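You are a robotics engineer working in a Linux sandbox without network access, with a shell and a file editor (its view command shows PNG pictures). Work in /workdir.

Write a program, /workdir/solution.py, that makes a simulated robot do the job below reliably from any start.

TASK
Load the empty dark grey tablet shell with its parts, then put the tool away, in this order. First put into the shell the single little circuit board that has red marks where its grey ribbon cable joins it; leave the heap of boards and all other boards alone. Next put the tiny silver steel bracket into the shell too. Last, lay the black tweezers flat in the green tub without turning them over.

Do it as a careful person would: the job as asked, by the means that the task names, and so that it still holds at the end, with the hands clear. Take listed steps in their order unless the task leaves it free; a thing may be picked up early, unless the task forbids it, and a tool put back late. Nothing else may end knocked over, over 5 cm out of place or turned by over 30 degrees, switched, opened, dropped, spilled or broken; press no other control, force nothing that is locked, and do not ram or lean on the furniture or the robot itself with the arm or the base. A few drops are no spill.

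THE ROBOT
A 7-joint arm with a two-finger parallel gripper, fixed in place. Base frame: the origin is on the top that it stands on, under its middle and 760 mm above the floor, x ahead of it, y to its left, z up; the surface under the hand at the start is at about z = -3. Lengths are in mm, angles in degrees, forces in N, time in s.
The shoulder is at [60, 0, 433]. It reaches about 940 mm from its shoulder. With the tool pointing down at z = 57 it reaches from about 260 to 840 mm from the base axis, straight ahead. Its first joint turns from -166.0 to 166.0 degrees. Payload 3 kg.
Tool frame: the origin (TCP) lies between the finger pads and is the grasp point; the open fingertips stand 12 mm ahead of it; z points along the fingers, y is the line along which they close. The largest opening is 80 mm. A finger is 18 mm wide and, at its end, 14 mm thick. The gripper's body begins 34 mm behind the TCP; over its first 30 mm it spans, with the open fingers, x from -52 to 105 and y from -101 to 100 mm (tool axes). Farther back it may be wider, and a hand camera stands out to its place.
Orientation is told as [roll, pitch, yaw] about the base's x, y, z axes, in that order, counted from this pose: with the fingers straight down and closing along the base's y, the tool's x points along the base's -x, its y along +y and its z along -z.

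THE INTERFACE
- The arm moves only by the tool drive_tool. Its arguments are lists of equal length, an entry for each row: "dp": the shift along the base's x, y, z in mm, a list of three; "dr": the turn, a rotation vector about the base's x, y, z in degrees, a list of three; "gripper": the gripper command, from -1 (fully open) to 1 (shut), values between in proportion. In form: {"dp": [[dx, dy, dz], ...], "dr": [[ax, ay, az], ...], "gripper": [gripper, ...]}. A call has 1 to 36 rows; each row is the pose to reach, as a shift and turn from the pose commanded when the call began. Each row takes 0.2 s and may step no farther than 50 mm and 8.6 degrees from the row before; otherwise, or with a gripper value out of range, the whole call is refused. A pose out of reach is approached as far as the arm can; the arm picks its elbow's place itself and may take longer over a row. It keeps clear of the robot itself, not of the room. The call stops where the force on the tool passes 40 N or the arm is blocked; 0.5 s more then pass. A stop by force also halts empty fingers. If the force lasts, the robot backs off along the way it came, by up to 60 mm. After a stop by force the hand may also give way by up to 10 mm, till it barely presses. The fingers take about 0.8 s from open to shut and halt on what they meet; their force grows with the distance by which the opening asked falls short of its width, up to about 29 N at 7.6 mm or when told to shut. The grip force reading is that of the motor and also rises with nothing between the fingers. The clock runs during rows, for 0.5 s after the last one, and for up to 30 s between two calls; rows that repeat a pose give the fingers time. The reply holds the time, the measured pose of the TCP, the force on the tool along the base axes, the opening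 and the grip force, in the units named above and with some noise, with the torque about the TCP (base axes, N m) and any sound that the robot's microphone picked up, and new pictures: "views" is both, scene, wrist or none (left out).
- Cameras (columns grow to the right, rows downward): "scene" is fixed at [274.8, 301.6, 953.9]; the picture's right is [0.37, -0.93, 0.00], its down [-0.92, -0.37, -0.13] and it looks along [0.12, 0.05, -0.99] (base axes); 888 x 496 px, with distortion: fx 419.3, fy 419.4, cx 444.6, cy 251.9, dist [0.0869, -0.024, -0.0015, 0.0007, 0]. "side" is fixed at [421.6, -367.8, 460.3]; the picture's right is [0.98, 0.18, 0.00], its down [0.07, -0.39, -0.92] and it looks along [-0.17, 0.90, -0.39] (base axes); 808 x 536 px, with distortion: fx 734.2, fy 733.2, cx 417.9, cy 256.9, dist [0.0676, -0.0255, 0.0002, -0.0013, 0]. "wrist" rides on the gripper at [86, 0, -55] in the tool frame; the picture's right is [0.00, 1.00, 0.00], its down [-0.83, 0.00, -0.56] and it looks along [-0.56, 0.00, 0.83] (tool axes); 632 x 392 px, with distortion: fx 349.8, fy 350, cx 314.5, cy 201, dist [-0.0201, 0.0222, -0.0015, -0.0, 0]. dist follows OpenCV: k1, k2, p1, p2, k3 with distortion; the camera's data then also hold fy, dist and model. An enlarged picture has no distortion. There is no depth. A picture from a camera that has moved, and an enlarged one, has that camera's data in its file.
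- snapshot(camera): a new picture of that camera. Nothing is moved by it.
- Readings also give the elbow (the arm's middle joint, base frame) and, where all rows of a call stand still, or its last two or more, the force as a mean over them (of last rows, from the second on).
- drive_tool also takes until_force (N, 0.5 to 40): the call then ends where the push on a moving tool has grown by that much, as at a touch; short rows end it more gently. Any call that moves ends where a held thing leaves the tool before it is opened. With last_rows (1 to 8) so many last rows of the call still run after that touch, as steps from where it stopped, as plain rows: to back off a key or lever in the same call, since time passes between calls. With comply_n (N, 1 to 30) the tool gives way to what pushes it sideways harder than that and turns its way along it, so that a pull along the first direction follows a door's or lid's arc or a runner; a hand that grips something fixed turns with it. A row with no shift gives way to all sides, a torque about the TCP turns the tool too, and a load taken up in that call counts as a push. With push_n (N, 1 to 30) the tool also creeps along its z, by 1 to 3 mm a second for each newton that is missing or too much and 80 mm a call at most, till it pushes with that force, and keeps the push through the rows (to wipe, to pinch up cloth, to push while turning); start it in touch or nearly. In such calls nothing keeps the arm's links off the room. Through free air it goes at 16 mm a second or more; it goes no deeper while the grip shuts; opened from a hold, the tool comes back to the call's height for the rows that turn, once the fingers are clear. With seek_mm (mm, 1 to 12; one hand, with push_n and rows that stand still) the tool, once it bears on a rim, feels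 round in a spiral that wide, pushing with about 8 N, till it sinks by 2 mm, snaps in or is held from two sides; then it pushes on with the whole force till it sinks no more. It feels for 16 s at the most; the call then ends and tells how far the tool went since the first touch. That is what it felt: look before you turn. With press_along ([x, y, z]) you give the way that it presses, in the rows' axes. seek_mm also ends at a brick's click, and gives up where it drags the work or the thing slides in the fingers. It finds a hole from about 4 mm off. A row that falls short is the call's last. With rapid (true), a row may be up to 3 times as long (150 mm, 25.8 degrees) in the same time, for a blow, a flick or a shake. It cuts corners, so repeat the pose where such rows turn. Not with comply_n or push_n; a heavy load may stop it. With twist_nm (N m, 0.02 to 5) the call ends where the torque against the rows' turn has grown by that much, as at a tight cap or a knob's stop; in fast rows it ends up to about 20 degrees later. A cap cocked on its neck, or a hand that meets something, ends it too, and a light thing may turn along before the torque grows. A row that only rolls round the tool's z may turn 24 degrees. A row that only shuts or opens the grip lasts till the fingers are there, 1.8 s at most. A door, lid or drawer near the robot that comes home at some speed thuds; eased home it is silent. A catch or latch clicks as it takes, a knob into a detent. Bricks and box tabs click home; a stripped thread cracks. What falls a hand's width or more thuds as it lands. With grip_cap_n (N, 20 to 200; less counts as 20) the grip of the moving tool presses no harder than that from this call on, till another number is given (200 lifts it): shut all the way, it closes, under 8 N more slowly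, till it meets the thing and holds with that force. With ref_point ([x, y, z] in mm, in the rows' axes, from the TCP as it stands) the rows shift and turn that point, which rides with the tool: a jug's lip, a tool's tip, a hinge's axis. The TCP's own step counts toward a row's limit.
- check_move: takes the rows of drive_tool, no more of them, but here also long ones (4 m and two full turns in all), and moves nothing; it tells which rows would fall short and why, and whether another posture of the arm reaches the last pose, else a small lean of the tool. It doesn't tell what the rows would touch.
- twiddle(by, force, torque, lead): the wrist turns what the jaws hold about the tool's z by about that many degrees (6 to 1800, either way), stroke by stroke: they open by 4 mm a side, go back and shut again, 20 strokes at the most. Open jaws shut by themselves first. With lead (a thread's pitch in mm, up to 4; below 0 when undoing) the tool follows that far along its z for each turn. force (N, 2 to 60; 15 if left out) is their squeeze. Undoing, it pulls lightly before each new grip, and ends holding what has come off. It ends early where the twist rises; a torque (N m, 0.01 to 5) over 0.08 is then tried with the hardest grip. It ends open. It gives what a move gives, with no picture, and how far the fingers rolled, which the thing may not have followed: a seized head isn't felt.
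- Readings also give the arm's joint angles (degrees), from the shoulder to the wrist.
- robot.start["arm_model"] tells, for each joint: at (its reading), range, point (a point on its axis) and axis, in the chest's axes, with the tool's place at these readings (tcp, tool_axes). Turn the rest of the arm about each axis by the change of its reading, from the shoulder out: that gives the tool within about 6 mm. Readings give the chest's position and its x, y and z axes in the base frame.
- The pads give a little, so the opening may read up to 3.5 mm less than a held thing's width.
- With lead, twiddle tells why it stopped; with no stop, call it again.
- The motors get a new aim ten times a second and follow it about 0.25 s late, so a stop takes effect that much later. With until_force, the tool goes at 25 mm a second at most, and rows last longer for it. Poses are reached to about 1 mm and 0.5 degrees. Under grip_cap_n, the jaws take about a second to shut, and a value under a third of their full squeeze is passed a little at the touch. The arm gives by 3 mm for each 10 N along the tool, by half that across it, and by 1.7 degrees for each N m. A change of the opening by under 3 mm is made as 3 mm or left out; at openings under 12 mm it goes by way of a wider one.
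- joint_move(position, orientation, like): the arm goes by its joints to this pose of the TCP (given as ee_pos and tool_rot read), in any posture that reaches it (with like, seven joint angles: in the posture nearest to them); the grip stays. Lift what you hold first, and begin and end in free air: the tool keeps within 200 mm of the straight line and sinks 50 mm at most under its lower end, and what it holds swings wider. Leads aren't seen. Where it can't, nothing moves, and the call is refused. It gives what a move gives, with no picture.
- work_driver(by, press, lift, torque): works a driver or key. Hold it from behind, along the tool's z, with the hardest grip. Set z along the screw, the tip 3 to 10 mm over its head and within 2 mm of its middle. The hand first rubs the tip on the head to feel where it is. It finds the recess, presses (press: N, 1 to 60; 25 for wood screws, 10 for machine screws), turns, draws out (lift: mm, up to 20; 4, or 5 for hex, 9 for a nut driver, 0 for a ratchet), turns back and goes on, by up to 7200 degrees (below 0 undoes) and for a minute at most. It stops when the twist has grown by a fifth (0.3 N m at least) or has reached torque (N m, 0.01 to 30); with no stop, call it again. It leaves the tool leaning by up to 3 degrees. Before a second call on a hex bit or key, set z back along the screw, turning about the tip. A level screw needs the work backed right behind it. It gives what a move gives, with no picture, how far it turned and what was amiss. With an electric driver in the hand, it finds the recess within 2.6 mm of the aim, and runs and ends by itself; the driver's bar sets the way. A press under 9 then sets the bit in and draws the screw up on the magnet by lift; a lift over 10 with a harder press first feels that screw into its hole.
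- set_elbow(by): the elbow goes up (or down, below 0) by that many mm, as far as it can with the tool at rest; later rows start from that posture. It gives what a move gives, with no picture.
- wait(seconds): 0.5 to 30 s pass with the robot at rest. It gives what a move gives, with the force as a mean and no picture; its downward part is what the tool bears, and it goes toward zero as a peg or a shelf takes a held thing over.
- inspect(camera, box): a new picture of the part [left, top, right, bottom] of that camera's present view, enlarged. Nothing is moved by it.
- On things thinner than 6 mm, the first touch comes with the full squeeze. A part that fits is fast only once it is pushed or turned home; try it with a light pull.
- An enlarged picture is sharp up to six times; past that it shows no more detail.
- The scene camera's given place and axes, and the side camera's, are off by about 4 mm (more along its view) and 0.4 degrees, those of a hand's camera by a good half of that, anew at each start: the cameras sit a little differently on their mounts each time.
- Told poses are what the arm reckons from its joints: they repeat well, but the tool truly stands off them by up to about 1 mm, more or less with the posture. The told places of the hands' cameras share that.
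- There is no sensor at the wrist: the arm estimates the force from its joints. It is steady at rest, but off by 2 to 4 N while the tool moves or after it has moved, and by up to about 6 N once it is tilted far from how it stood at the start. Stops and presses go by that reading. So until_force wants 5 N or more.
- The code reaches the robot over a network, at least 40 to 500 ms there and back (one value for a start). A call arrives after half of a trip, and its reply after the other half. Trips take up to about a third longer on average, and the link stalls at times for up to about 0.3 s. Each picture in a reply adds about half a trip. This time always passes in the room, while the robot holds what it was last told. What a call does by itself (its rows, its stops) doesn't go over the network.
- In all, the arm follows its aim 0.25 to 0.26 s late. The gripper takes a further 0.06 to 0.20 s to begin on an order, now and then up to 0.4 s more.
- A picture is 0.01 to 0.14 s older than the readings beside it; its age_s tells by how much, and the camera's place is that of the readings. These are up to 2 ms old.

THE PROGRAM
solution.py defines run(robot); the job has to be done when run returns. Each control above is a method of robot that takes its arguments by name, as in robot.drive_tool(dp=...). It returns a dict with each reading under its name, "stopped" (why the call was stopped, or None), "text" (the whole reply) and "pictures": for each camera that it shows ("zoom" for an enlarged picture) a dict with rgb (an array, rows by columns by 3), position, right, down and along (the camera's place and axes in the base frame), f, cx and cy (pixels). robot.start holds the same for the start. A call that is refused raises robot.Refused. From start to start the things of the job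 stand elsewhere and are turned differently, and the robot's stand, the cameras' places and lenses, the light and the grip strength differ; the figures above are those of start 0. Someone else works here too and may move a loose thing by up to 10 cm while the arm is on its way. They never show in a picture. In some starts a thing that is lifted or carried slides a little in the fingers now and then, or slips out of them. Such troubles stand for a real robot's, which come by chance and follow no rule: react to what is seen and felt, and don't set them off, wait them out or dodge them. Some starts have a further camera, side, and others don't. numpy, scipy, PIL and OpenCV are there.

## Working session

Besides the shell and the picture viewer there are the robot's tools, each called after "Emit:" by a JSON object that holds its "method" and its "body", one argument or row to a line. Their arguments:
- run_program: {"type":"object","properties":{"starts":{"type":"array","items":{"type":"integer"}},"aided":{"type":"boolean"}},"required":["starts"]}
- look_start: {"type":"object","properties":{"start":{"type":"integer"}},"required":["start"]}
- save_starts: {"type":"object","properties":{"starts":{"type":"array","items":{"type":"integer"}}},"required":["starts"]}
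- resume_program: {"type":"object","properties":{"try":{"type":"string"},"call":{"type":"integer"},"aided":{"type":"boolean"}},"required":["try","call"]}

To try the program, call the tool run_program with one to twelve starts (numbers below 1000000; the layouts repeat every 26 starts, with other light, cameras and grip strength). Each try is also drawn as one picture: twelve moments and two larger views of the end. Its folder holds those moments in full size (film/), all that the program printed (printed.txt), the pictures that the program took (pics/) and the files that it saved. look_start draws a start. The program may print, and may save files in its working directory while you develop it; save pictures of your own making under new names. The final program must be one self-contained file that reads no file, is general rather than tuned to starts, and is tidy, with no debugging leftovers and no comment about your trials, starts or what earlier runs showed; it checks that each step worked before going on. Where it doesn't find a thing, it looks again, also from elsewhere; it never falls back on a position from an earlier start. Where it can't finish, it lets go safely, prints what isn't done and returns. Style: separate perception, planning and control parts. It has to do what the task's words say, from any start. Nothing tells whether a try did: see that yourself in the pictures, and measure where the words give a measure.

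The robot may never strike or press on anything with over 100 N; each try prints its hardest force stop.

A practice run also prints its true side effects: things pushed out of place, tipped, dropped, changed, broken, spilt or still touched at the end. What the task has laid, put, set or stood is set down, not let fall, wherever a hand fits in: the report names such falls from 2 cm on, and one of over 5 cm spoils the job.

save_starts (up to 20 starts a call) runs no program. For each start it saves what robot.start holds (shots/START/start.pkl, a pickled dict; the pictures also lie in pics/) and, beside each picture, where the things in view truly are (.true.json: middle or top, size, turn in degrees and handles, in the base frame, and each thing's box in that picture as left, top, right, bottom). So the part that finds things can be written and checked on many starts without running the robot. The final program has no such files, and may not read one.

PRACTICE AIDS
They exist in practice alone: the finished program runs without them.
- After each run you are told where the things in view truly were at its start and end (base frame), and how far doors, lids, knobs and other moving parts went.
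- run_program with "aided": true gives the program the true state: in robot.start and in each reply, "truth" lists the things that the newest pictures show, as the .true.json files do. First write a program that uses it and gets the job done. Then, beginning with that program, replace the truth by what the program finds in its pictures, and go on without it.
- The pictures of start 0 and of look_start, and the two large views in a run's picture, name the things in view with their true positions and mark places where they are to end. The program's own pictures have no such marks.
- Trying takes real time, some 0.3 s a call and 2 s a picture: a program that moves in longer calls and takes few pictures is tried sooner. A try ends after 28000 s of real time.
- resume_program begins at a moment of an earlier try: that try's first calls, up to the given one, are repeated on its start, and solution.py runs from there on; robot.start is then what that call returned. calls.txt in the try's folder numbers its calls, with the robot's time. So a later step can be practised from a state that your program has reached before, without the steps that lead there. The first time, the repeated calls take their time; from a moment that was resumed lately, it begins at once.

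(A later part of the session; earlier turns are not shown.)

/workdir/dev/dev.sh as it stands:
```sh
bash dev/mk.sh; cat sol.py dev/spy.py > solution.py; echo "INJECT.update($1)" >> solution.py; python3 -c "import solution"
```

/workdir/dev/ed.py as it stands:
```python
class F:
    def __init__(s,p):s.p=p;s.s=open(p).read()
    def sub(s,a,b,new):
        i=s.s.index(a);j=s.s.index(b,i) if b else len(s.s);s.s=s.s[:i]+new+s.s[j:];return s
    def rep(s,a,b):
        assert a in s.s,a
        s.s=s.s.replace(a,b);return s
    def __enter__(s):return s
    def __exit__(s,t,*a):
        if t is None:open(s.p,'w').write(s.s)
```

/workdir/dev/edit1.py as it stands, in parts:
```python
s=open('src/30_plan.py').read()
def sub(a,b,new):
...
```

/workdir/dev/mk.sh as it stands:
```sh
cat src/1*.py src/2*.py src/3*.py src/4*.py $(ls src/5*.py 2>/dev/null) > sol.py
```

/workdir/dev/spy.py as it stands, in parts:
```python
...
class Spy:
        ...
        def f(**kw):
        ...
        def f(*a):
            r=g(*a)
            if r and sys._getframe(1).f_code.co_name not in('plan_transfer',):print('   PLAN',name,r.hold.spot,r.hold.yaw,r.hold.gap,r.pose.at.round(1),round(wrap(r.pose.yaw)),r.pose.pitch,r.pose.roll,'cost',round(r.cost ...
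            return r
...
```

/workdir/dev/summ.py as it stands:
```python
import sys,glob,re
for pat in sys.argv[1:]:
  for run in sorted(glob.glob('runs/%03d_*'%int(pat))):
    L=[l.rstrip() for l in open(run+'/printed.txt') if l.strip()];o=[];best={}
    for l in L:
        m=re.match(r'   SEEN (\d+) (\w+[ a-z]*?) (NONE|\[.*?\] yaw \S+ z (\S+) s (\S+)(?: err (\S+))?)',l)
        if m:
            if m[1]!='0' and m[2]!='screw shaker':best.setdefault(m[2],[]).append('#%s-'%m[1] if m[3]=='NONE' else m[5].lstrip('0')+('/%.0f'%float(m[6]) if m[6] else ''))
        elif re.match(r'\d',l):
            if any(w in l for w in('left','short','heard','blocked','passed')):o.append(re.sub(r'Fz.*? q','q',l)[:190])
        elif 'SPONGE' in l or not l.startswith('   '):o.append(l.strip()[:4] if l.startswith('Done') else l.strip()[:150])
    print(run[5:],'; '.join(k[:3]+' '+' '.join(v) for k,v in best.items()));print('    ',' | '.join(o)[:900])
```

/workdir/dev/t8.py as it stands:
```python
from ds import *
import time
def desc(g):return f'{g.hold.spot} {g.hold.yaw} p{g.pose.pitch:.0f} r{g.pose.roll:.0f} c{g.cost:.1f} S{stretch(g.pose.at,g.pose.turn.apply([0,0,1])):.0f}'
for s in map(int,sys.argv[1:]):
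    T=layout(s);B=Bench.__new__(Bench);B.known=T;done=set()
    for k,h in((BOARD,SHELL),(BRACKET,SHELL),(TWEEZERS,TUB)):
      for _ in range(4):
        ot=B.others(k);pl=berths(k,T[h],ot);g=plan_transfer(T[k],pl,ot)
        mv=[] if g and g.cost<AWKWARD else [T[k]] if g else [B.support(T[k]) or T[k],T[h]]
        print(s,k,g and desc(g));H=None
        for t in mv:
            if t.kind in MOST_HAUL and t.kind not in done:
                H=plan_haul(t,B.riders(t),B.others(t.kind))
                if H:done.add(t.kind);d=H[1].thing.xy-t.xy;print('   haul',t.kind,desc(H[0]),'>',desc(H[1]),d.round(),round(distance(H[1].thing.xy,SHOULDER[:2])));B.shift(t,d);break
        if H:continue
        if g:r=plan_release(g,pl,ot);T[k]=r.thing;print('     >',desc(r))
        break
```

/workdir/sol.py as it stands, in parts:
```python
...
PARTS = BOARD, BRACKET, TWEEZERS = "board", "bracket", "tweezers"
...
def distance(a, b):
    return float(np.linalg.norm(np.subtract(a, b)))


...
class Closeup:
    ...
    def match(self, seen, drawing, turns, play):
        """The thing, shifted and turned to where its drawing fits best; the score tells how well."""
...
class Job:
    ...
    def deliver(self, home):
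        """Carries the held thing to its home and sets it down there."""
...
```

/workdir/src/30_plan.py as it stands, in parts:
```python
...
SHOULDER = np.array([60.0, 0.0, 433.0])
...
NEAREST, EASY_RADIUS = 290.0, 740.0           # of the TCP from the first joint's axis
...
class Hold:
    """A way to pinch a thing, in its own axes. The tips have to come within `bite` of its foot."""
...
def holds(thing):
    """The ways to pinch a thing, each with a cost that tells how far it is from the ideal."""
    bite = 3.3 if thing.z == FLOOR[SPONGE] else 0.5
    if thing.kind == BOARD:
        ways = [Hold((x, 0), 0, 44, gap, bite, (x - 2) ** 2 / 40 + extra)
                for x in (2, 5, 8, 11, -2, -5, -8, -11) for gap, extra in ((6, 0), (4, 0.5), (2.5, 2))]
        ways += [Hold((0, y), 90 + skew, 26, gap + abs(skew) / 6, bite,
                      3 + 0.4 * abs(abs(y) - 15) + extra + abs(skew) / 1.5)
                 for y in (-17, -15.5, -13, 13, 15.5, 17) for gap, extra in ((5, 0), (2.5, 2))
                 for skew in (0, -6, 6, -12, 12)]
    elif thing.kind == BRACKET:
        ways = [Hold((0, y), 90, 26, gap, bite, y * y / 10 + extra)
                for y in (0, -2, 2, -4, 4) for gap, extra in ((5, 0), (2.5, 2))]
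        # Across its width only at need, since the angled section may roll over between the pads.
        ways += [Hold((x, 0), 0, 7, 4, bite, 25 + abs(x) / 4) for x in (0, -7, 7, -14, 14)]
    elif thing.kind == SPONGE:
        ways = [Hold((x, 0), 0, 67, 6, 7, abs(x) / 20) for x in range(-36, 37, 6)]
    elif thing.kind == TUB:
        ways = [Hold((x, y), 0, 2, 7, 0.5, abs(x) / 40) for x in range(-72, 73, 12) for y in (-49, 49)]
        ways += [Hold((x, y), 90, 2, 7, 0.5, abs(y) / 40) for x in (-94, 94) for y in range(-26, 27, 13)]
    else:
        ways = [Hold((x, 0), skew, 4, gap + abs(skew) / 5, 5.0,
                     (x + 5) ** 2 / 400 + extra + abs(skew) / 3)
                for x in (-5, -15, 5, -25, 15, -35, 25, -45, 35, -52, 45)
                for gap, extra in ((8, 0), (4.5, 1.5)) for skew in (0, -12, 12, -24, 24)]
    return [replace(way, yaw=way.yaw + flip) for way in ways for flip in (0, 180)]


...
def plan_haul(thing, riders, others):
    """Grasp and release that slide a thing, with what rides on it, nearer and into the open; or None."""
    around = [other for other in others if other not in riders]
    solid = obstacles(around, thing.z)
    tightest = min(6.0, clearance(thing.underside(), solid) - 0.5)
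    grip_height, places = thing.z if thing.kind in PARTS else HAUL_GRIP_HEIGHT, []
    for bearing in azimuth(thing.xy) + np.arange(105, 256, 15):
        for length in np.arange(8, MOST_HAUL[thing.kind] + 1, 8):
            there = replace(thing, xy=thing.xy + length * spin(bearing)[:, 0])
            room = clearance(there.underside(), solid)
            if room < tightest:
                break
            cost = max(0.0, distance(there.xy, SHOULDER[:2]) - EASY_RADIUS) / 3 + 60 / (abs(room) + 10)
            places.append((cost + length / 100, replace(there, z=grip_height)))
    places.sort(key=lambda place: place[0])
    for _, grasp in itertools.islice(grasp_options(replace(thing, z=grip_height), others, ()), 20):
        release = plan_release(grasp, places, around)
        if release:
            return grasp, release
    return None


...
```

Emit:
{"method": "run_program", "body": {
  "starts": [3,20,24,8],
  "aided": true
}}

```text
start 3: the program ran to its end; ended at 314 s after 135 calls; force stops 0; side effects: none; picture: runs/017_start3/film.png
truly, at the start (base frame, mm): returned board middle [670.0, -619.0, 34.0], turned -90.0 degrees; tablet shell middle [440.0, -573.0, 5.0], turned 97.0 degrees; steel bracket middle [624.0, -597.0, 34.0], turned -148.0 degrees; tweezers middle [530.0, -705.0, 4.0], turned -10.0 degrees; green pass tub inside top [450.0, -780.0, 2.0], turned 90.0 degrees; foam sheet middle [379.0, -567.0, 0.0], its own corners [[532.0, -664.0, 1.0], [511.0, -477.0, 1.0], [226.0, -471.0, -2.0], [247.0, -658.0, -2.0]], 100% lying open; belt tray middle [183.0, -332.0, 4.0], turned 90.0 degrees; charging board middle [373.0, -313.0, 3.0], turned 22.0 degrees; charging board middle [401.0, -336.0, 3.0], turned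 36.0 degrees; charging board middle [427.0, -344.0, 13.0], turned 38.0 degrees; charging board middle [397.0, -314.0, 10.0], turned 26.0 degrees; charging board middle [431.0, -367.0, 1.0], turned 52.0 degrees; charging board middle [436.0, -325.0, 15.0], turned 30.0 degrees; face-down charging board middle [394.0, -297.0, 5.0], turned 19.0 degrees; charging board middle [416.0, -316.0, 5.0], turned 32.0 degrees; charging board middle [443.0, -346.0, 5.0], turned 42.0 degrees
truly, at the end (base frame, mm): returned board middle [462.0, -548.0, 5.0], turned -142.0 degrees; tablet shell middle [442.0, -576.0, 5.0], turned 101.0 degrees; steel bracket middle [483.0, -625.0, 5.0], turned 128.0 degrees; tweezers middle [383.0, -754.0, 6.0], turned -30.0 degrees; green pass tub inside top [413.0, -758.0, 2.0], turned 90.0 degrees; tweezer leg middle [380.0, -756.0, 6.0], turned to -0.0 degrees (shut 0.0, open 3.0); green pass tub middle [413.0, -758.0, 18.0], turned 90.0 degrees; ribbon cable middle [374.0, -616.0, 5.0], turned to -3.4 degrees (shut 0.0, open 120.0); ribbon cable middle [426.0, -576.0, 4.0], turned to 0.6 degrees (shut 0.0, open 120.0); foam sheet middle [379.0, -567.0, 0.0], its own corners [[532.0, -664.0, 1.0], [511.0, -477.0, 1.0], [226.0, -471.0, -2.0], [247.0, -658.0, -2.0]], 100% lying open; sponge middle [642.0, -600.0, 16.0]; emergency stop middle [419.0, -1065.0, 86.0], slid to 0.0 (shut 0.0, open 6.0); strap snap middle [548.0, -468.0, 11.0], turned -46.0 degrees; wrist strap middle [522.0, -441.0, 11.0], its own corners [[546.0, -463.0, 1.0], [543.0, -466.0, 1.0], [543.0, -466.0, 22.0], [546.0, -463.0, 22.0]], 17% lying open; charging board middle [431.0, -367.0, 1.0], turned 52.0 degrees; belt speed dial middle [361.0, -1135.0, 65.0], turned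 to 0.0 degrees (shut 0.0, open 90.0)
truly, parts that move: ribbon cable turns from 0 (shut) to 120 (open) degrees: 4.4 at the start, 4.4 to 4.4 on the way, 4.4 at the end; ribbon cable turns from 0 (shut) to 120 (open) degrees: 8.2 at the start, 8.2 to 8.7 on the way, 8.7 at the end; tweezer leg turns from 0 (shut) to 3 (open) degrees: -0 at the start, -0 to 2.8 on the way, -0 at the end; ribbon cable turns from 0 (shut) to 120 (open) degrees: 9 at the start, 9 to 9 on the way, 9 at the end; ribbon cable turns from 0 (shut) to 120 (open) degrees: 4.5 at the start, 4.5 to 4.5 on the way, 4.5 at the end; ribbon cable turns from 0 (shut) to 120 (open) degrees: 9.7 at the start, 9.7 to 9.7 on the way, 9.7 at the end; ribbon cable turns from 0 (shut) to 120 (open) degrees: 4.5 at the start, 4.5 to 6.2 on the way, 6.2 at the end; ribbon cable turns from 0 (shut) to 120 (open) degrees: 9.9 at the start, 9.9 to 10.1 on the way, 10.1 at the end

start 20: the program ran to its end; ended at 253 s after 99 calls; force stops 0; side effects: none; picture: runs/017_start20/film.png
truly, at the start (base frame, mm): returned board middle [700.0, 318.0, 34.0], turned -45.0 degrees; tablet shell middle [457.0, 145.0, 6.0], turned 137.0 degrees; steel bracket middle [661.0, 279.0, 34.0], turned 135.0 degrees; tweezers middle [877.0, 195.0, 4.0], turned -100.0 degrees; green pass tub inside top [658.0, 49.0, 2.0], turned 135.0 degrees; green pass tub middle [658.0, 49.0, 18.0], turned 135.0 degrees; emergency stop middle [837.0, -174.0, 86.0], slid to 0.0 (shut 0.0, open 6.0); foam sheet middle [457.0, 149.0, 0.0], its own corners [[633.0, 189.0, 1.0], [486.0, 307.0, 1.0], [281.0, 110.0, -2.0], [428.0, -8.0, -2.0]], 100% lying open; ribbon cable middle [671.0, -356.0, 3.0], turned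 to -0.6 degrees (shut 0.0, open 120.0); belt speed dial middle [846.0, -264.0, 65.0], turned to 0.0 degrees (shut 0.0, open 90.0); ribbon cable middle [639.0, -388.0, 3.0], turned to -0.6 degrees (shut 0.0, open 120.0); blue test tub middle [689.0, -407.0, 18.0], turned -135.0 degrees; belt stop button middle [899.0, -228.0, 62.0], slid to -0.0 (shut 0.0, open 4.0); ribbon cable middle [718.0, -403.0, 3.0], turned to 0.6 degrees (shut 0.0, open 120.0)
truly, at the end (base frame, mm): returned board middle [485.0, 175.0, 5.0], turned -114.0 degrees; tablet shell middle [458.0, 145.0, 5.0], turned 137.0 degrees; steel bracket middle [426.0, 142.0, 5.0], turned 76.0 degrees; tweezers middle [657.0, 48.0, 6.0], turned -135.0 degrees; green pass tub inside top [658.0, 49.0, 2.0], turned 135.0 degrees; green pass tub middle [658.0, 49.0, 18.0], turned 135.0 degrees; tweezer leg middle [656.0, 51.0, 6.0], turned to -0.0 degrees (shut 0.0, open 3.0); ribbon cable middle [466.0, 133.0, 4.0], turned to 0.6 degrees (shut 0.0, open 120.0); ribbon cable middle [439.0, 73.0, 5.0], turned to -2.8 degrees (shut 0.0, open 120.0); foam sheet middle [457.0, 149.0, 0.0], its own corners [[633.0, 189.0, 1.0], [486.0, 307.0, 1.0], [281.0, 110.0, -2.0], [428.0, -8.0, -2.0]], 100% lying open; emergency stop middle [837.0, -174.0, 86.0], slid to 0.0 (shut 0.0, open 6.0); sponge middle [685.0, 303.0, 16.0]; screw shaker middle [951.0, 53.0, 15.0], turned 155.0 degrees; strap snap middle [506.0, 339.0, 11.0], turned -1.0 degrees; wrist strap middle [469.0, 339.0, 11.0], its own corners [[501.0, 341.0, 1.0], [501.0, 337.0, 1.0], [501.0, 337.0, 22.0], [501.0, 341.0, 22.0]], 17% lying open; belt speed dial middle [846.0, -264.0, 65.0], turned to 0.0 degrees (shut 0.0, open 90.0)
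truly, parts that move: emergency stop slides from 0 (shut) to 6 (open) mm: 0 at the start, 0 to 0 on the way, 0 at the end; ribbon cable turns from 0 (shut) to 120 (open) degrees: -0.6 at the start, -0.6 to -0.6 on the way, -0.6 at the end; belt speed dial turns from 0 (shut) to 90 (open) degrees: 0 at the start, 0 to 0 on the way, 0 at the end; ribbon cable turns from 0 (shut) to 120 (open) degrees: -0.6 at the start, -0.6 to -0.6 on the way, -0.6 at the end; belt stop button slides from 0 (shut) to 4 (open) mm: -0 at the start, -0 to -0 on the way, -0 at the end; ribbon cable turns from 0 (shut) to 120 (open) degrees: 0.6 at the start, 0.6 to 0.6 on the way, 0.6 at the end; ribbon cable turns from 0 (shut) to 120 (open) degrees: 4.4 at the start, 4.4 to 4.4 on the way, 4.4 at the end; ribbon cable turns from 0 (shut) to 120 (open) degrees: 8.2 at the start, 8.2 to 9 on the way, 9 at the end

start 24: the program ran to its end; ended at 257 s after 105 calls; force stops 0; side effects: none; picture: runs/017_start24/film.png
truly, at the start (base frame, mm): returned board middle [270.0, 720.0, 34.0], turned 0.0 degrees; tablet shell middle [276.0, 498.0, 5.0], turned 11.0 degrees; steel bracket middle [270.0, 665.0, 34.0], turned 180.0 degrees; tweezers middle [424.0, 760.0, 4.0], turned 135.0 degrees; green pass tub inside top [430.0, 500.0, 2.0], turned -180.0 degrees; foam sheet middle [217.0, 429.0, 0.0], its own corners [[314.0, 582.0, 1.0], [127.0, 561.0, 1.0], [121.0, 276.0, -2.0], [308.0, 297.0, -2.0]], 100% lying open; wrist strap middle [91.0, 572.0, 11.0], its own corners [[114.0, 595.0, 1.0], [116.0, 593.0, 1.0], [116.0, 593.0, 22.0], [113.0, 595.0, 22.0]], 17% lying open; charging board middle [-5.0, 477.0, 13.0], turned 128.0 degrees; charging board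 middle [17.0, 481.0, 1.0], turned 142.0 degrees; strap snap middle [119.0, 598.0, 11.0], turned 44.0 degrees; charging board middle [-20.0, 506.0, 19.0], turned 126.0 degrees; charging board middle [-4.0, 493.0, 5.0], turned 132.0 degrees; charging board middle [-25.0, 486.0, 15.0], turned 120.0 degrees; charging board middle [-12.0, 531.0, 17.0], turned 133.0 degrees; charging board middle [-16.0, 499.0, 11.0], turned 122.0 degrees; charging board middle [7.0, 522.0, 2.0], turned 125.0 degrees
truly, at the end (base frame, mm): returned board middle [260.0, 536.0, 5.0], turned -59.0 degrees; tablet shell middle [276.0, 499.0, 5.0], turned 11.0 degrees; steel bracket middle [261.0, 465.0, 5.0], turned 122.0 degrees; tweezers middle [429.0, 764.0, 4.0], turned 131.0 degrees; green pass tub inside top [454.0, 468.0, 2.0], turned 180.0 degrees; tweezer leg middle [433.0, 765.0, 4.0], turned to -0.0 degrees (shut 0.0, open 3.0); sponge middle [270.0, 700.0, 16.0]; tiny screw middle [606.0, 735.0, 17.0], turned -139.0 degrees; tiny screw middle [611.0, 736.0, 17.0], turned -39.0 degrees; tiny screw middle [616.0, 738.0, 17.0], turned 158.0 degrees; tiny screw middle [617.0, 732.0, 17.0], turned 78.0 degrees; tiny screw middle [617.0, 745.0, 17.0], turned -54.0 degrees; tiny screw middle [622.0, 740.0, 17.0], turned -50.0 degrees; tiny screw middle [622.0, 734.0, 17.0], turned -172.0 degrees; tiny screw middle [622.0, 747.0, 17.0], turned -115.0 degrees; tiny screw middle [627.0, 742.0, 17.0], turned -146.0 degrees
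truly, parts that move: ribbon cable turns from 0 (shut) to 120 (open) degrees: 4.4 at the start, 4.4 to 4.5 on the way, 4.5 at the end; ribbon cable turns from 0 (shut) to 120 (open) degrees: 8.2 at the start, 8.2 to 8.9 on the way, 8.9 at the end; tweezer leg turns from 0 (shut) to 3 (open) degrees: -0 at the start, -0 to -0 on the way, -0 at the end; ribbon cable turns from 0 (shut) to 120 (open) degrees: -8.6 at the start, -8.6 to -8.6 on the way, -8.6 at the end; ribbon cable turns from 0 (shut) to 120 (open) degrees: 4 at the start, 4 to 4 on the way, 4 at the end; ribbon cable turns from 0 (shut) to 120 (open) degrees: 9 at the start, 9 to 9 on the way, 9 at the end; ribbon cable turns from 0 (shut) to 120 (open) degrees: 3.6 at the start, 3.6 to 3.6 on the way, 3.6 at the end; ribbon cable turns from 0 (shut) to 120 (open) degrees: 9.3 at the start, 9.3 to 9.3 on the way, 9.3 at the end

start 8: the program ran to its end; ended at 274 s after 103 calls; force stops 0; side effects: none; picture: runs/017_start8/film.png
truly, at the start (base frame, mm): returned board middle [170.0, 720.0, 34.0], turned 0.0 degrees; tablet shell middle [166.0, 488.0, 5.0], turned 8.0 degrees; steel bracket middle [192.0, 683.0, 34.0], turned -12.0 degrees; tweezers middle [347.0, 755.0, 4.0], turned -154.0 degrees; green pass tub inside top [330.0, 500.0, 2.0], turned 180.0 degrees; foam sheet middle [118.0, 429.0, 0.0], its own corners [[214.0, 582.0, 1.0], [27.0, 561.0, 1.0], [21.0, 276.0, -2.0], [208.0, 297.0, -2.0]], 100% lying open; charging board middle [-105.0, 477.0, 13.0], turned 128.0 degrees; charging board middle [-83.0, 481.0, 1.0], turned 142.0 degrees; charging board middle [-114.0, 451.0, 3.0], turned 126.0 degrees; charging board middle [-136.0, 447.0, 10.0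], turned 116.0 degrees; charging board middle [-125.0, 486.0, 15.0], turned 120.0 degrees; charging board middle [-137.0, 423.0, 3.0], turned 112.0 degrees; charging board middle [-103.0, 493.0, 5.0], turned 132.0 degrees; charging board middle [-120.0, 506.0, 19.0], turned 126.0 degrees; charging board middle [-116.0, 499.0, 11.0], turned 122.0 degrees; face-down charging board middle [-153.0, 444.0, 5.0], turned 109.0 degrees
truly, at the end (base frame, mm): returned board middle [153.0, 525.0, 5.0], turned -61.0 degrees; tablet shell middle [167.0, 488.0, 5.0], turned 8.0 degrees; steel bracket middle [150.0, 453.0, 5.0], turned -51.0 degrees; tweezers middle [328.0, 498.0, 6.0], turned 91.0 degrees; green pass tub inside top [330.0, 500.0, 2.0], turned 180.0 degrees; green pass tub middle [330.0, 500.0, 18.0], turned 180.0 degrees; tweezer leg middle [331.0, 496.0, 6.0], turned to -0.0 degrees (shut 0.0, open 3.0); ribbon cable middle [206.0, 427.0, 6.0], turned to -4.6 degrees (shut 0.0, open 120.0); ribbon cable middle [175.0, 485.0, 4.0], turned to 0.6 degrees (shut 0.0, open 120.0); foam sheet middle [118.0, 429.0, 0.0], its own corners [[214.0, 582.0, 1.0], [27.0, 561.0, 1.0], [21.0, 276.0, -2.0], [208.0, 297.0, -2.0]], 100% lying open; emergency stop middle [615.0, 469.0, 86.0], slid to 0.0 (shut 0.0, open 6.0); sponge middle [170.0, 699.0, 16.0]; screw shaker middle [535.0, 710.0, 15.0], turned -160.0 degrees; strap snap middle [19.0, 598.0, 11.0], turned 44.0 degrees; wrist strap middle [-8.0, 572.0, 11.0], its own corners [[14.0, 595.0, 1.0], [17.0, 593.0, 1.0], [16.0, 593.0, 22.0], [14.0, 595.0, 22.0]], 17% lying open; belt speed dial middle [685.0, 411.0, 65.0], turned to 0.0 degrees (shut 0.0, open 90.0)
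truly, parts that move: ribbon cable turns from 0 (shut) to 120 (open) degrees: 4.4 at the start, 3.9 to 4.5 on the way, 4.4 at the end; ribbon cable turns from 0 (shut) to 120 (open) degrees: 8.2 at the start, 8.2 to 9.5 on the way, 9.5 at the end; tweezer leg turns from 0 (shut) to 3 (open) degrees: -0 at the start, -0 to 2.8 on the way, -0 at the end; ribbon cable turns from 0 (shut) to 120 (open) degrees: -8.6 at the start, -8.6 to -8.6 on the way, -8.6 at the end; ribbon cable turns from 0 (shut) to 120 (open) degrees: 9.3 at the start, 9.3 to 9.3 on the way, 9.3 at the end; ribbon cable turns from 0 (shut) to 120 (open) degrees: 14.6 at the start, 14.6 to 14.6 on the way, 14.6 at the end; ribbon cable turns from 0 (shut) to 120 (open) degrees: 6.2 at the start, 6.2 to 6.2 on the way, 6.2 at the end; ribbon cable turns from 0 (shut) to 120 (open) degrees: 24 at the start, 24 to 24 on the way, 24 at the end
```

```bash
cd /workdir && python3 dev/summ.py 17; grep -A200 'tub' runs/017_start24/printed.txt | awk '/locate.view.travel tub/{f=1} f' | cut -c1-150 | head -50; awk '/haul.travel tweezers/{f=1} f' runs/017_start3/printed.txt | grep -E "TRUTH|work_fin|PLAN" | cut -c1-150
```

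```text
017_start20 she .83/4 .85/5 .84/5 .84/5; spo .60/2 .49/5 .64/4 #55-; boa 1.22/0 1.21/0 1.15/1 1.23/1 1.20/1; bra 1.00/1 .72/1 .78/2 .76/0 .82/1; tub .84/3 .81/3 .81/4; twe .92/4 .93/4 .72/3 .90/2 1.05/3
     Done | CPU 49
017_start24 tub .61/11 .60/4 .57/14 .62/10 .86/3 .86/2 .85/2 .87/3; she .80/4 .77/5 .80/4 .79/4; spo .57/3 .55/3 .61/3 .43/10 .59/6; boa 1.25/1 1.25/0 1.16/1 1.26/1 1.19/1; bra .91/1 .91/1 .75/2 .78/2 .91/2 .79/3; twe .92/2 .96/1 .85/3 .89/2 .87/1 .88/1
     Another attempt for the tweezers: the fingers missed it | Stopping: there is no way to take the tweezers. | Not done: the tweezers is not in the tub. | CPU 48
017_start3 she .76/6 .80/6 .81/6 .75/4 .80/5 .80/5; spo .52/4 .57/37 .53/39 .65/37; boa 1.09/1 1.11/1 1.12/2 1.07/3 1.20/2 1.25/2; bra .91/1 1.00/2 1.03/2 .70/2 .89/3; tub .86/4 .84/4 .80/5 .84/4 .61/3 .85/4 #111- .85/4 .82/2; twe .89/4 .82/2 #95- .70/5 #99- .72/2 .69/5 .90/5 1.05/2
     SPONGE [ 642. -600.   16.] | 56 deliver.carry bracket 129.5 [460.7, -599.4, 51.5] [0, 16, 92] q 84 -112 stopped in row 16: the held thing left the tool; the command | Another attempt for the bracket: it slipped | Another attempt for the tweezers: the fingers missed it | Done | CPU 78
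017_start8 tub .59/3 .57/2 .59/2 .58/2 .87/4 .87/4 .86/4; she .83/6 .79/6 .79/6 .80/6; spo .58/2 .54/4 .60/5 #55-; boa 1.26/1 1.22/1 1.11/2 1.23/2 1.16/1; bra 1.07/1 1.00/1 .95/1 1.02/2 1.02/1; twe .91/3 #63- .95/7 .69/4 1.07/3 1.05/2
     71 deliver.carry tweezers 198.9 [330.2, 535.1, 51.8] [0, 14, 90] q 98 -6 stopped in row 9: the held thing left the tool; the commande | Another attempt for the tweezers: it slipped | Done | CPU 62
57 locate.view.travel tub 140.2 [382.7, 454.2, 220.5] [0, 0, 41] Fz -0.8 w 79.9 0.0 q 126 14  
   SEEN 58 tub [428.8 497.2] yaw 90 z 0.0 s 0.86 err 3.0 
59 locate.view.travel tweezers 144.4 [411.8, 719.5, 131.7] [-4, -7, 90] Fz -0.7 w 79.9 0.1 q 58 -22  
   SEEN 60 tweezers [424.2 759.4] yaw -44 z 0.0 s 0.92 err 1.5 
   PLAN plan_transfer (45, 0) 168 6.9 [453.6 728.   18.8] 124 -28.0 -12.0 cost 30.5 tweezers [424.2 759.4] yaw -44 z 0.0 s 0.92
   PLAN plan_release (45, 0) 168 6.9 [437.1 629.4  21.6] 136 -24.0 4.0 cost 9.8 tweezers [405.  657.2] yaw -44 z 0.0 s 0.92
61 choose_grasp.haul.travel tweezers 150.5 [454.4, 728.0, 93.8] [-12, -28, 124] Fz 0.9 w 79.9 0.1 q 58 -70  
62 choose_grasp.haul.pinch tweezers 152.4 [453.3, 727.7, 60.5] [-12, -28, 124] Fz 0.2 w 17.3 0.1 q 52 -71  
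63 choose_grasp.haul.pinch.feel tweezers 155.2 [453.7, 728.4, 23.4] [-12, -28, 124] Fz -0.3 w 17.3 0.0 q 38 -73  
64 choose_grasp.haul.pinch.feel tweezers 158.1 [453.2, 728.0, 18.3] [-12, -28, 124] Fz 0.9 w 17.3 0.0 q 35 -74 stopped in row 11: the force on the too
65 choose_grasp.haul.pinch tweezers 159.1 [453.3, 728.0, 18.3] [-12, -28, 124] Fz 0.3 w 17.3 0.1 q 35 -74  
   TRUTH tweezers [425. 760.] yaw -43 z 1.0 s 5.00 by 3
66 choose_grasp.haul.pinch.work_fingers tweezers 161.9 [453.7, 727.8, 17.6] [-12, -28, 124] Fz 2.0 w 0.0 31.9 q 35 -74  
   TRUTH tweezers [426. 761.] yaw -48 z 0.0 s 1.00 by 7
67 choose_grasp.haul.haul.feel tweezers 167.3 [437.2, 629.6, 21.8] [4, -24, 136] Fz -0.6 w 0.0 31.4 q 64 -86  
68 choose_grasp.haul.haul.unhand.work_fingers tweezers 169.6 [436.9, 629.6, 21.4] [4, -24, 136] Fz -0.6 w 14.0 0.1 q 64 -86  
69 choose_grasp.haul.haul.unhand tweezers 171.6 [436.8, 629.7, 36.9] [4, -24, 136] Fz -0.6 w 14.0 0.2 q 67 -86  
70 choose_grasp.haul.haul.unhand tweezers 172.8 [436.7, 629.3, 71.2] [4, -24, 136] Fz -0.6 w 14.0 0.1 q 71 -84  
71 locate.view.travel tub 178.5 [382.6, 451.8, 220.8] [0, 0, 45] Fz -0.5 w 79.9 0.0 q 126 14  
   SEEN 72 tub [428.8 498.4] yaw 90 z 0.0 s 0.86 err 2.0 
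73 locate.view.travel tweezers 182.0 [405.4, 638.6, 134.7] [0, 0, 91] Fz -0.2 w 79.9 0.0 q 79 -19  
   SEEN 74 sponge [270.  694.1] yaw 90 z 0.0 s 0.59 err 5.9 
   SEEN 74 tweezers [425.8 761.2] yaw -47 z 0.0 s 0.96 err 1.2 [0.71]
75 locate.view.travel tweezers 188.6 [429.5, 730.5, 132.7] [-13, 6, 178] Fz -0.4 w 79.9 0.1 q 56 -101  
   SEEN 76 tweezers [427.8 762.2] yaw -48 z 0.0 s 0.85 err 2.7 [0.6]
   PLAN plan_transfer (45, 0) 168 6.9 [455.3 729.1  18.8] 120 -28.0 -12.0 cost 30.0 tweezers [427.8 762.2] yaw -48 z 0.0 s 0.85
77 take.travel tweezers 195.0 [455.0, 729.8, 93.4] [-12, -28, 120] Fz 1.4 w 79.9 0.0 q 57 -61  
   SEEN 78 tweezers [427.1 759.1] yaw -48 z 0.0 s 0.89 err 2.4 [0.74]
79 take.pinch tweezers 198.0 [453.4, 727.2, 60.7] [-12, -28, 120] Fz 0.8 w 17.6 0.0 q 54 -63  
80 take.pinch.feel tweezers 200.8 [453.7, 727.8, 22.9] [-12, -28, 121] Fz 0.8 w 17.6 0.1 q 42 -66  
81 take.pinch.feel tweezers 204.2 [453.9, 727.4, 18.6] [-12, -28, 121] Fz 0.6 w 17.6 0.1 q 40 -67 stopped in row 13: the force on the tool changed by 
82 take.pinch tweezers 205.1 [453.8, 727.5, 18.6] [-12, -28, 121] Fz 0.3 w 17.6 0.0 q 40 -67  
   TRUTH tweezers [429. 764.] yaw -51 z 1.0 s 5.00 by 7
83 take.pinch.work_fingers tweezers 207.7 [454.0, 727.3, 17.8] [-12, -28, 121] Fz 2.1 w 0.0 32.2 q 39 -67  
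84 take.unhand.work_fingers tweezers 210.1 [454.1, 727.3, 18.2] [-12, -28, 121] Fz 1.3 w 13.7 0.1 q 40 -67  
85 take.unhand tweezers 212.1 [453.2, 727.1, 33.1] [-12, -28, 121] Fz -0.7 w 14.0 0.0 q 46 -65  
86 take.unhand tweezers 213.4 [453.6, 726.8, 68.2] [-12, -28, 121] Fz -0.5 w 14.0 0.0 q 55 -63  
Another attempt for the tweezers: the fingers missed it
87 locate.view.travel tub 218.9 [382.5, 452.6, 220.5] [0, 0, 45] Fz 0.1 w 79.9 0.0 q 126 15  
   SEEN 88 tub [428.7 498.3] yaw 90 z 0.0 s 0.85 err 2.3 
89 locate.view.travel tweezers 222.8 [416.1, 719.9, 129.6] [-4, -9, 88] Fz 1.0 w 79.9 0.1 q 59 -15  
   SEEN 90 tweezers [429.1 764.4] yaw -48 z 0.0 s 0.87 err 1.4 [0.63]
   PLAN plan_release (0, -49) 0 7 [502.6 467.   32. ] 90 0.0 0.0 cost 1.9 tub [453.6 467. ] yaw 90 z 20.0 s 0.85
91 choose_grasp.haul.travel tweezers 228.2 [477.9, 499.1, 107.7] [0, 0, 90] Fz -1.1 w 79.9 0.0 q 100 -26  
92 choose_grasp.haul.pinch tweezers 229.5 [477.6, 498.0, 73.2] [0, 0, 90] Fz -1.1 w 15.5 0.0 q 98 -26  
93 choose_grasp.haul.pinch.feel tweezers 232.3 [477.2, 497.6, 36.7] [0, 0, 90] Fz 0.1 w 15.5 0.0 q 96 -25  
94 choose_grasp.haul.pinch tweezers 233.2 [478.6, 499.1, 31.7] [0, 0, 90] Fz -0.5 w 15.5 0.1 q 94 -26  
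95 choose_grasp.haul.pinch.work_fingers tweezers 236.0 [478.3, 499.0, 31.4] [0, 0, 90] Fz -0.3 w 1.4 41.2 q 94 -26  
   TRUTH tub [454. 468.] yaw -90 z 0 s 0.00 by 40
96 choose_grasp.haul.haul.feel tweezers 239.0 [502.3, 466.3, 32.4] [0, 0, 90] Fz -2.4 w 1.4 41.0 q 97 -28  
   TRUTH tweezers [ 529. -706.] yaw 168 z 1.0 s 10.00 by 3
74 choose_grasp.haul.pinch.work_fingers tweezers 171.6 [494.5, -695.7, 18.1] [-12, -24, -9] Fz 1.2 w 1.0 12.7 q 49 -50  
   TRUTH tweezers [ 444. -686.] yaw 171 z 2.0 s 3.00 by 87
76 choose_grasp.haul.haul.unhand.work_fingers tweezers 178.6 [409.1, -679.1, 20.5] [-4, -20, -9] Fz 0.1 w 14.4 0.1 q 69 -56  
   PLAN plan_release (-94, 26) 270 7 [ 319.7 -730.2   34.4] -90 -20.0 0.0 cost 35.5 tub [ 413.7 -754.5] yaw 0 z 20.0 s 0.84
   TRUTH tub [ 447. -780.] yaw -180 z 0 s 0.00 by 3
87 choose_grasp.haul.pinch.work_fingers tweezers 205.3 [353.1, -752.3, 34.1] [0, -20, -90] Fz 0.4 w 1.6 20.5 q 55 31  
   TRUTH tub [ 413. -758.] yaw -180 z 0 s 0.00 by 40
89 choose_grasp.haul.haul.unhand.work_fingers tweezers 209.8 [319.1, -730.6, 34.9] [0, -20, -90] Fz 0.4 w 12.2 0.1 q 71 31  
   PLAN plan_transfer (45, 0) 180 4.5 [ 403.  -679.4   16.9] -10 -20.0 -8.0 cost 18.5 tweezers [ 445.2 -688.9] yaw 170 z 0.0 s 0.70
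   TRUTH tweezers [ 444. -685.] yaw 174 z 0.0 s 3.00 by 4
104 take.pinch.work_fingers tweezers 247.5 [402.8, -679.5, 19.3] [-8, -20, -10] Fz 0.3 w 0.0 16.0 q 73 -52  
105 take.unhand.work_fingers tweezers 249.7 [402.8, -679.6, 19.4] [-8, -20, -10] Fz 0.6 w 13.4 0.1 q 73 -52  
   PLAN plan_transfer (15, 0) 180 4.5 [ 430.  -679.9   16.9] -7 -20.0 -8.0 cost 12.7 tweezers [ 442.9 -683.2] yaw 173 z 0.0 s 0.72
   TRUTH tweezers [ 444. -687.] yaw 170 z 0.0 s 8.00 by 5
118 take.pinch.work_fingers tweezers 282.9 [430.3, -682.7, 17.3] [-8, -20, -8] Fz 0.8 w 1.3 20.5 q 66 -53  
   PLAN plan_release (15, 0) 180 4.5 [ 369.9 -749.    16.4] -30 -20.0 0.0 cost 16.2 tweezers [ 381.4 -755.6] yaw 150 z 2.0 s 0.00
   TRUTH tweezers [ 444. -686.] yaw 171 z 9.0 s 8.00 by 2
   TRUTH tweezers [ 383. -757.] yaw 152 z 36.0 s 4.00 by 113
   TRUTH tweezers [ 383. -755.] yaw 152 z 4.0 s 2.00 by 2
   TRUTH tweezers [ 383. -754.] yaw 150 z 2.0 s 1.00 by 3
125 deliver.set_down.unhand.work_fingers tweezers 297.0 [370.0, -749.1, 20.2] [0, -20, -30] Fz 0.2 w 13.4 0.1 q 42 -44  
```

```bash
cd /workdir && grep "TRUTH twee" runs/017_start8/printed.txt runs/017_start20/printed.txt | cut -c6-120; grep "TRUTH brac" runs/017_start3/printed.txt; cat > dev/e.py <<'E'
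from ed import *
with F('src/30_plan.py') as f:
    f.sub('        ways = [Hold((x, 0), skew, 4,','    return [replace(way','''        ways = [Hold((x, 0), skew, 4, gap + abs(skew) / 5, 5.0, (x + 5) ** 2 / 400 + extra + abs(skew) / 4)
                for x in (-5, -15, 5, -25, 15, -35, 25, -45, 34, -52)
                for gap, extra in ((8, 0), (4.5, 1.5)) for skew in range(-48, 49, 12)]
''')
    f.rep('''    around = [other for other in others if other not in riders]
''','''    if thing.kind not in PARTS and distance(thing.xy, SHOULDER[:2]) < EASY_RADIUS:
        return None
    around = [other for other in others if other not in riders]
''')
E
python3 dev/e.py; bash dev/mk.sh; time python3 dev/t8.py 3 20 24 9 8| grep -E "twee|haul"
```

```text
017_start8/printed.txt:   TRUTH tweezers [347. 753.] yaw 28 z 0.0 s 1.00 by 4
017_start8/printed.txt:   TRUTH tweezers [347. 754.] yaw 28 z 10.0 s 1.00 by 1
017_start8/printed.txt:   TRUTH tweezers [332. 633.] yaw -88 z 38.0 s 2.00 by 155
017_start8/printed.txt:   TRUTH tweezers [331. 538.] yaw -89 z 17.0 s 18.00 by 95
017_start8/printed.txt:   TRUTH tweezers [332. 538.] yaw -89 z 26.0 s 18.00 by 1
017_start8/printed.txt:   TRUTH tweezers [330. 497.] yaw -89 z 55.0 s 18.00 by 41
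017_start8/printed.txt:   TRUTH tweezers [329. 496.] yaw -89 z 21.0 s 18.00 by 1
017_start8/printed.txt:   TRUTH tweezers [329. 496.] yaw -89 z 17.0 s 18.00 by 0
017_start8/printed.txt:   TRUTH tweezers [328. 498.] yaw -89 z 2.0 s 1.00 by 2
017_start20/printed.txt:   TRUTH tweezers [880. 194.] yaw 73 z 0.0 s 9.00 by 10
017_start20/printed.txt:   TRUTH tweezers [783. 174.] yaw 80 z 1.0 s 3.00 by 106
017_start20/printed.txt:   TRUTH tweezers [781. 174.] yaw 81 z 9.0 s 1.00 by 1
017_start20/printed.txt:   TRUTH tweezers [656.  48.] yaw 46 z 39.0 s 1.00 by 190
017_start20/printed.txt:   TRUTH tweezers [656.  49.] yaw 47 z 7.0 s 1.00 by 2
017_start20/printed.txt:   TRUTH tweezers [656.  49.] yaw 46 z 2.0 s 1.00 by 1
017_start20/printed.txt:   TRUTH tweezers [657.  48.] yaw 45 z 2.0 s 1.00 by 4
   TRUTH bracket [ 627. -568.] yaw -168 z 32.0 s 1.00 by 28
   TRUTH bracket [ 627. -567.] yaw -168 z 29.0 s 6.00 by 1
   TRUTH bracket [ 626. -568.] yaw -167 z 38.0 s 6.00 by 1
   TRUTH bracket [ 479. -629.] yaw 128 z 3.0 s 81.00 by 154
   TRUTH bracket [ 483. -625.] yaw 128 z 3.0 s 0.00 by 6
   haul sponge (-36, 0) 0 p-40 r-4 c13.7 S707 > (-36, 0) 0 p-40 r0 c32.1 S678 [-19.  35.] 817
3 tweezers (34, 0) -48 p36 r4 c25.9 S699
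   haul tweezers (34, 0) 180 p-28 r-8 c18.9 S711 > (34, 0) 180 p-28 r0 c20.5 S664 [-110.   22.] 772
3 tweezers None
   haul tub (94, -26) 90 p-20 r0 c3.4 S702 > (94, -26) 90 p-20 r0 c36.6 S671 [-33.  22.] 838
3 tweezers (34, 0) 180 p-20 r-4 c14.9 S661
20 tweezers (-52, 0) 0 p-24 r-12 c21.1 S715
   haul tweezers (-35, 0) -24 p-28 r-8 c21.0 S711 > (-35, 0) -24 p-24 r4 c8.2 S665 [-101.  -24.] 736
20 tweezers (5, 0) 0 p0 r0 c1.1 S684
24 tweezers (34, 0) 144 p-28 r-8 c26.8 S714
   haul tweezers (34, 0) 144 p-28 r-8 c26.8 S714 > (34, 0) 144 p-24 r4 c11.1 S682 [ -19. -102.] 743
24 tweezers (-15, 0) 180 p0 r0 c0.9 S693
9 tweezers (25, 0) 180 p-4 r-8 c8.7 S706
8 tweezers (-35, 0) 180 p12 r0 c4.4 S705
real	0m44.132s
user	0m37.884s
sys	0m2.838s
```

```bash
cd /workdir && bash dev/dev.sh "board=1,bracket=1,tweezers=1"; cat > dev/story.py <<'E'
import sys,glob,re
# compact story of a run: true states at rest, plans, pinch widths, messages
for pat in sys.argv[1:]:
  r,_,s=pat.partition('s')
  for run in sorted(glob.glob('runs/%03d_start%s'%(int(r),s or '*'))):
    o=[];T={};want=None
    for l in open(run+'/printed.txt'):
        l=l.rstrip()
        m=re.match(r'   TRUTH (\w+) \[\s*(\S+)\s+(\S+)\s*\] yaw (\S+) z (\S+) s (\S+)',l)
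        if m:
            T[m[1]]='z%.0f t%.0f'%(float(m[5]),float(m[6]))
            if m[1] in('shell','tub','screw') and int(l.split()[-1])>8:o.append('<%s by %s>'%(m[1],l.split()[-1]))
            continue
        m=re.match(r'(\d+) (\S+) (\w+) \S+ \[\S+ \S+ (\S+)\].* w (\S+)',l)
        if m:
            want=m[3] if m[2].endswith('travel') and 'haul' not in m[2] else None
            if m[2].endswith('pinch.work_fingers') and float(l.split(' w ')[1].split()[1])>3:o.append(('haul' if 'haul' in m[2] else '')+'w%s@%.0f'%(m[5],float(m[4])-12))
            if 'passed' in l or 'blocked' in l:o.append('<STOP %s>'%m[1])
            continue
        m=re.match(r'   SEEN (\d+) (\w+) (NONE|\[.*?\] yaw \S+ z (\S+) s (\S+)(?: err (\S+))?)',l)
        if m:
            if m[2]==want and (want in('board','bracket','tweezers') or m[3]=='NONE'):
                if want in T:o.append('{%s}'%T.pop(want))
                o.append('%s#%s'%(want[:2],m[1])+('-' if m[3]=='NONE' else '='+m[5].lstrip('0')+('/%.0f'%float(m[6]) if m[6] else '')))
        elif l.strip() and not l.startswith('   '):o.append('['+re.sub(r'Another attempt for the \w+: |deliver.carry |: board and.*','',l)[:90]+']')
    print(run[5:],' '.join(o)[:1100])
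E
```

```text
(no output)
```

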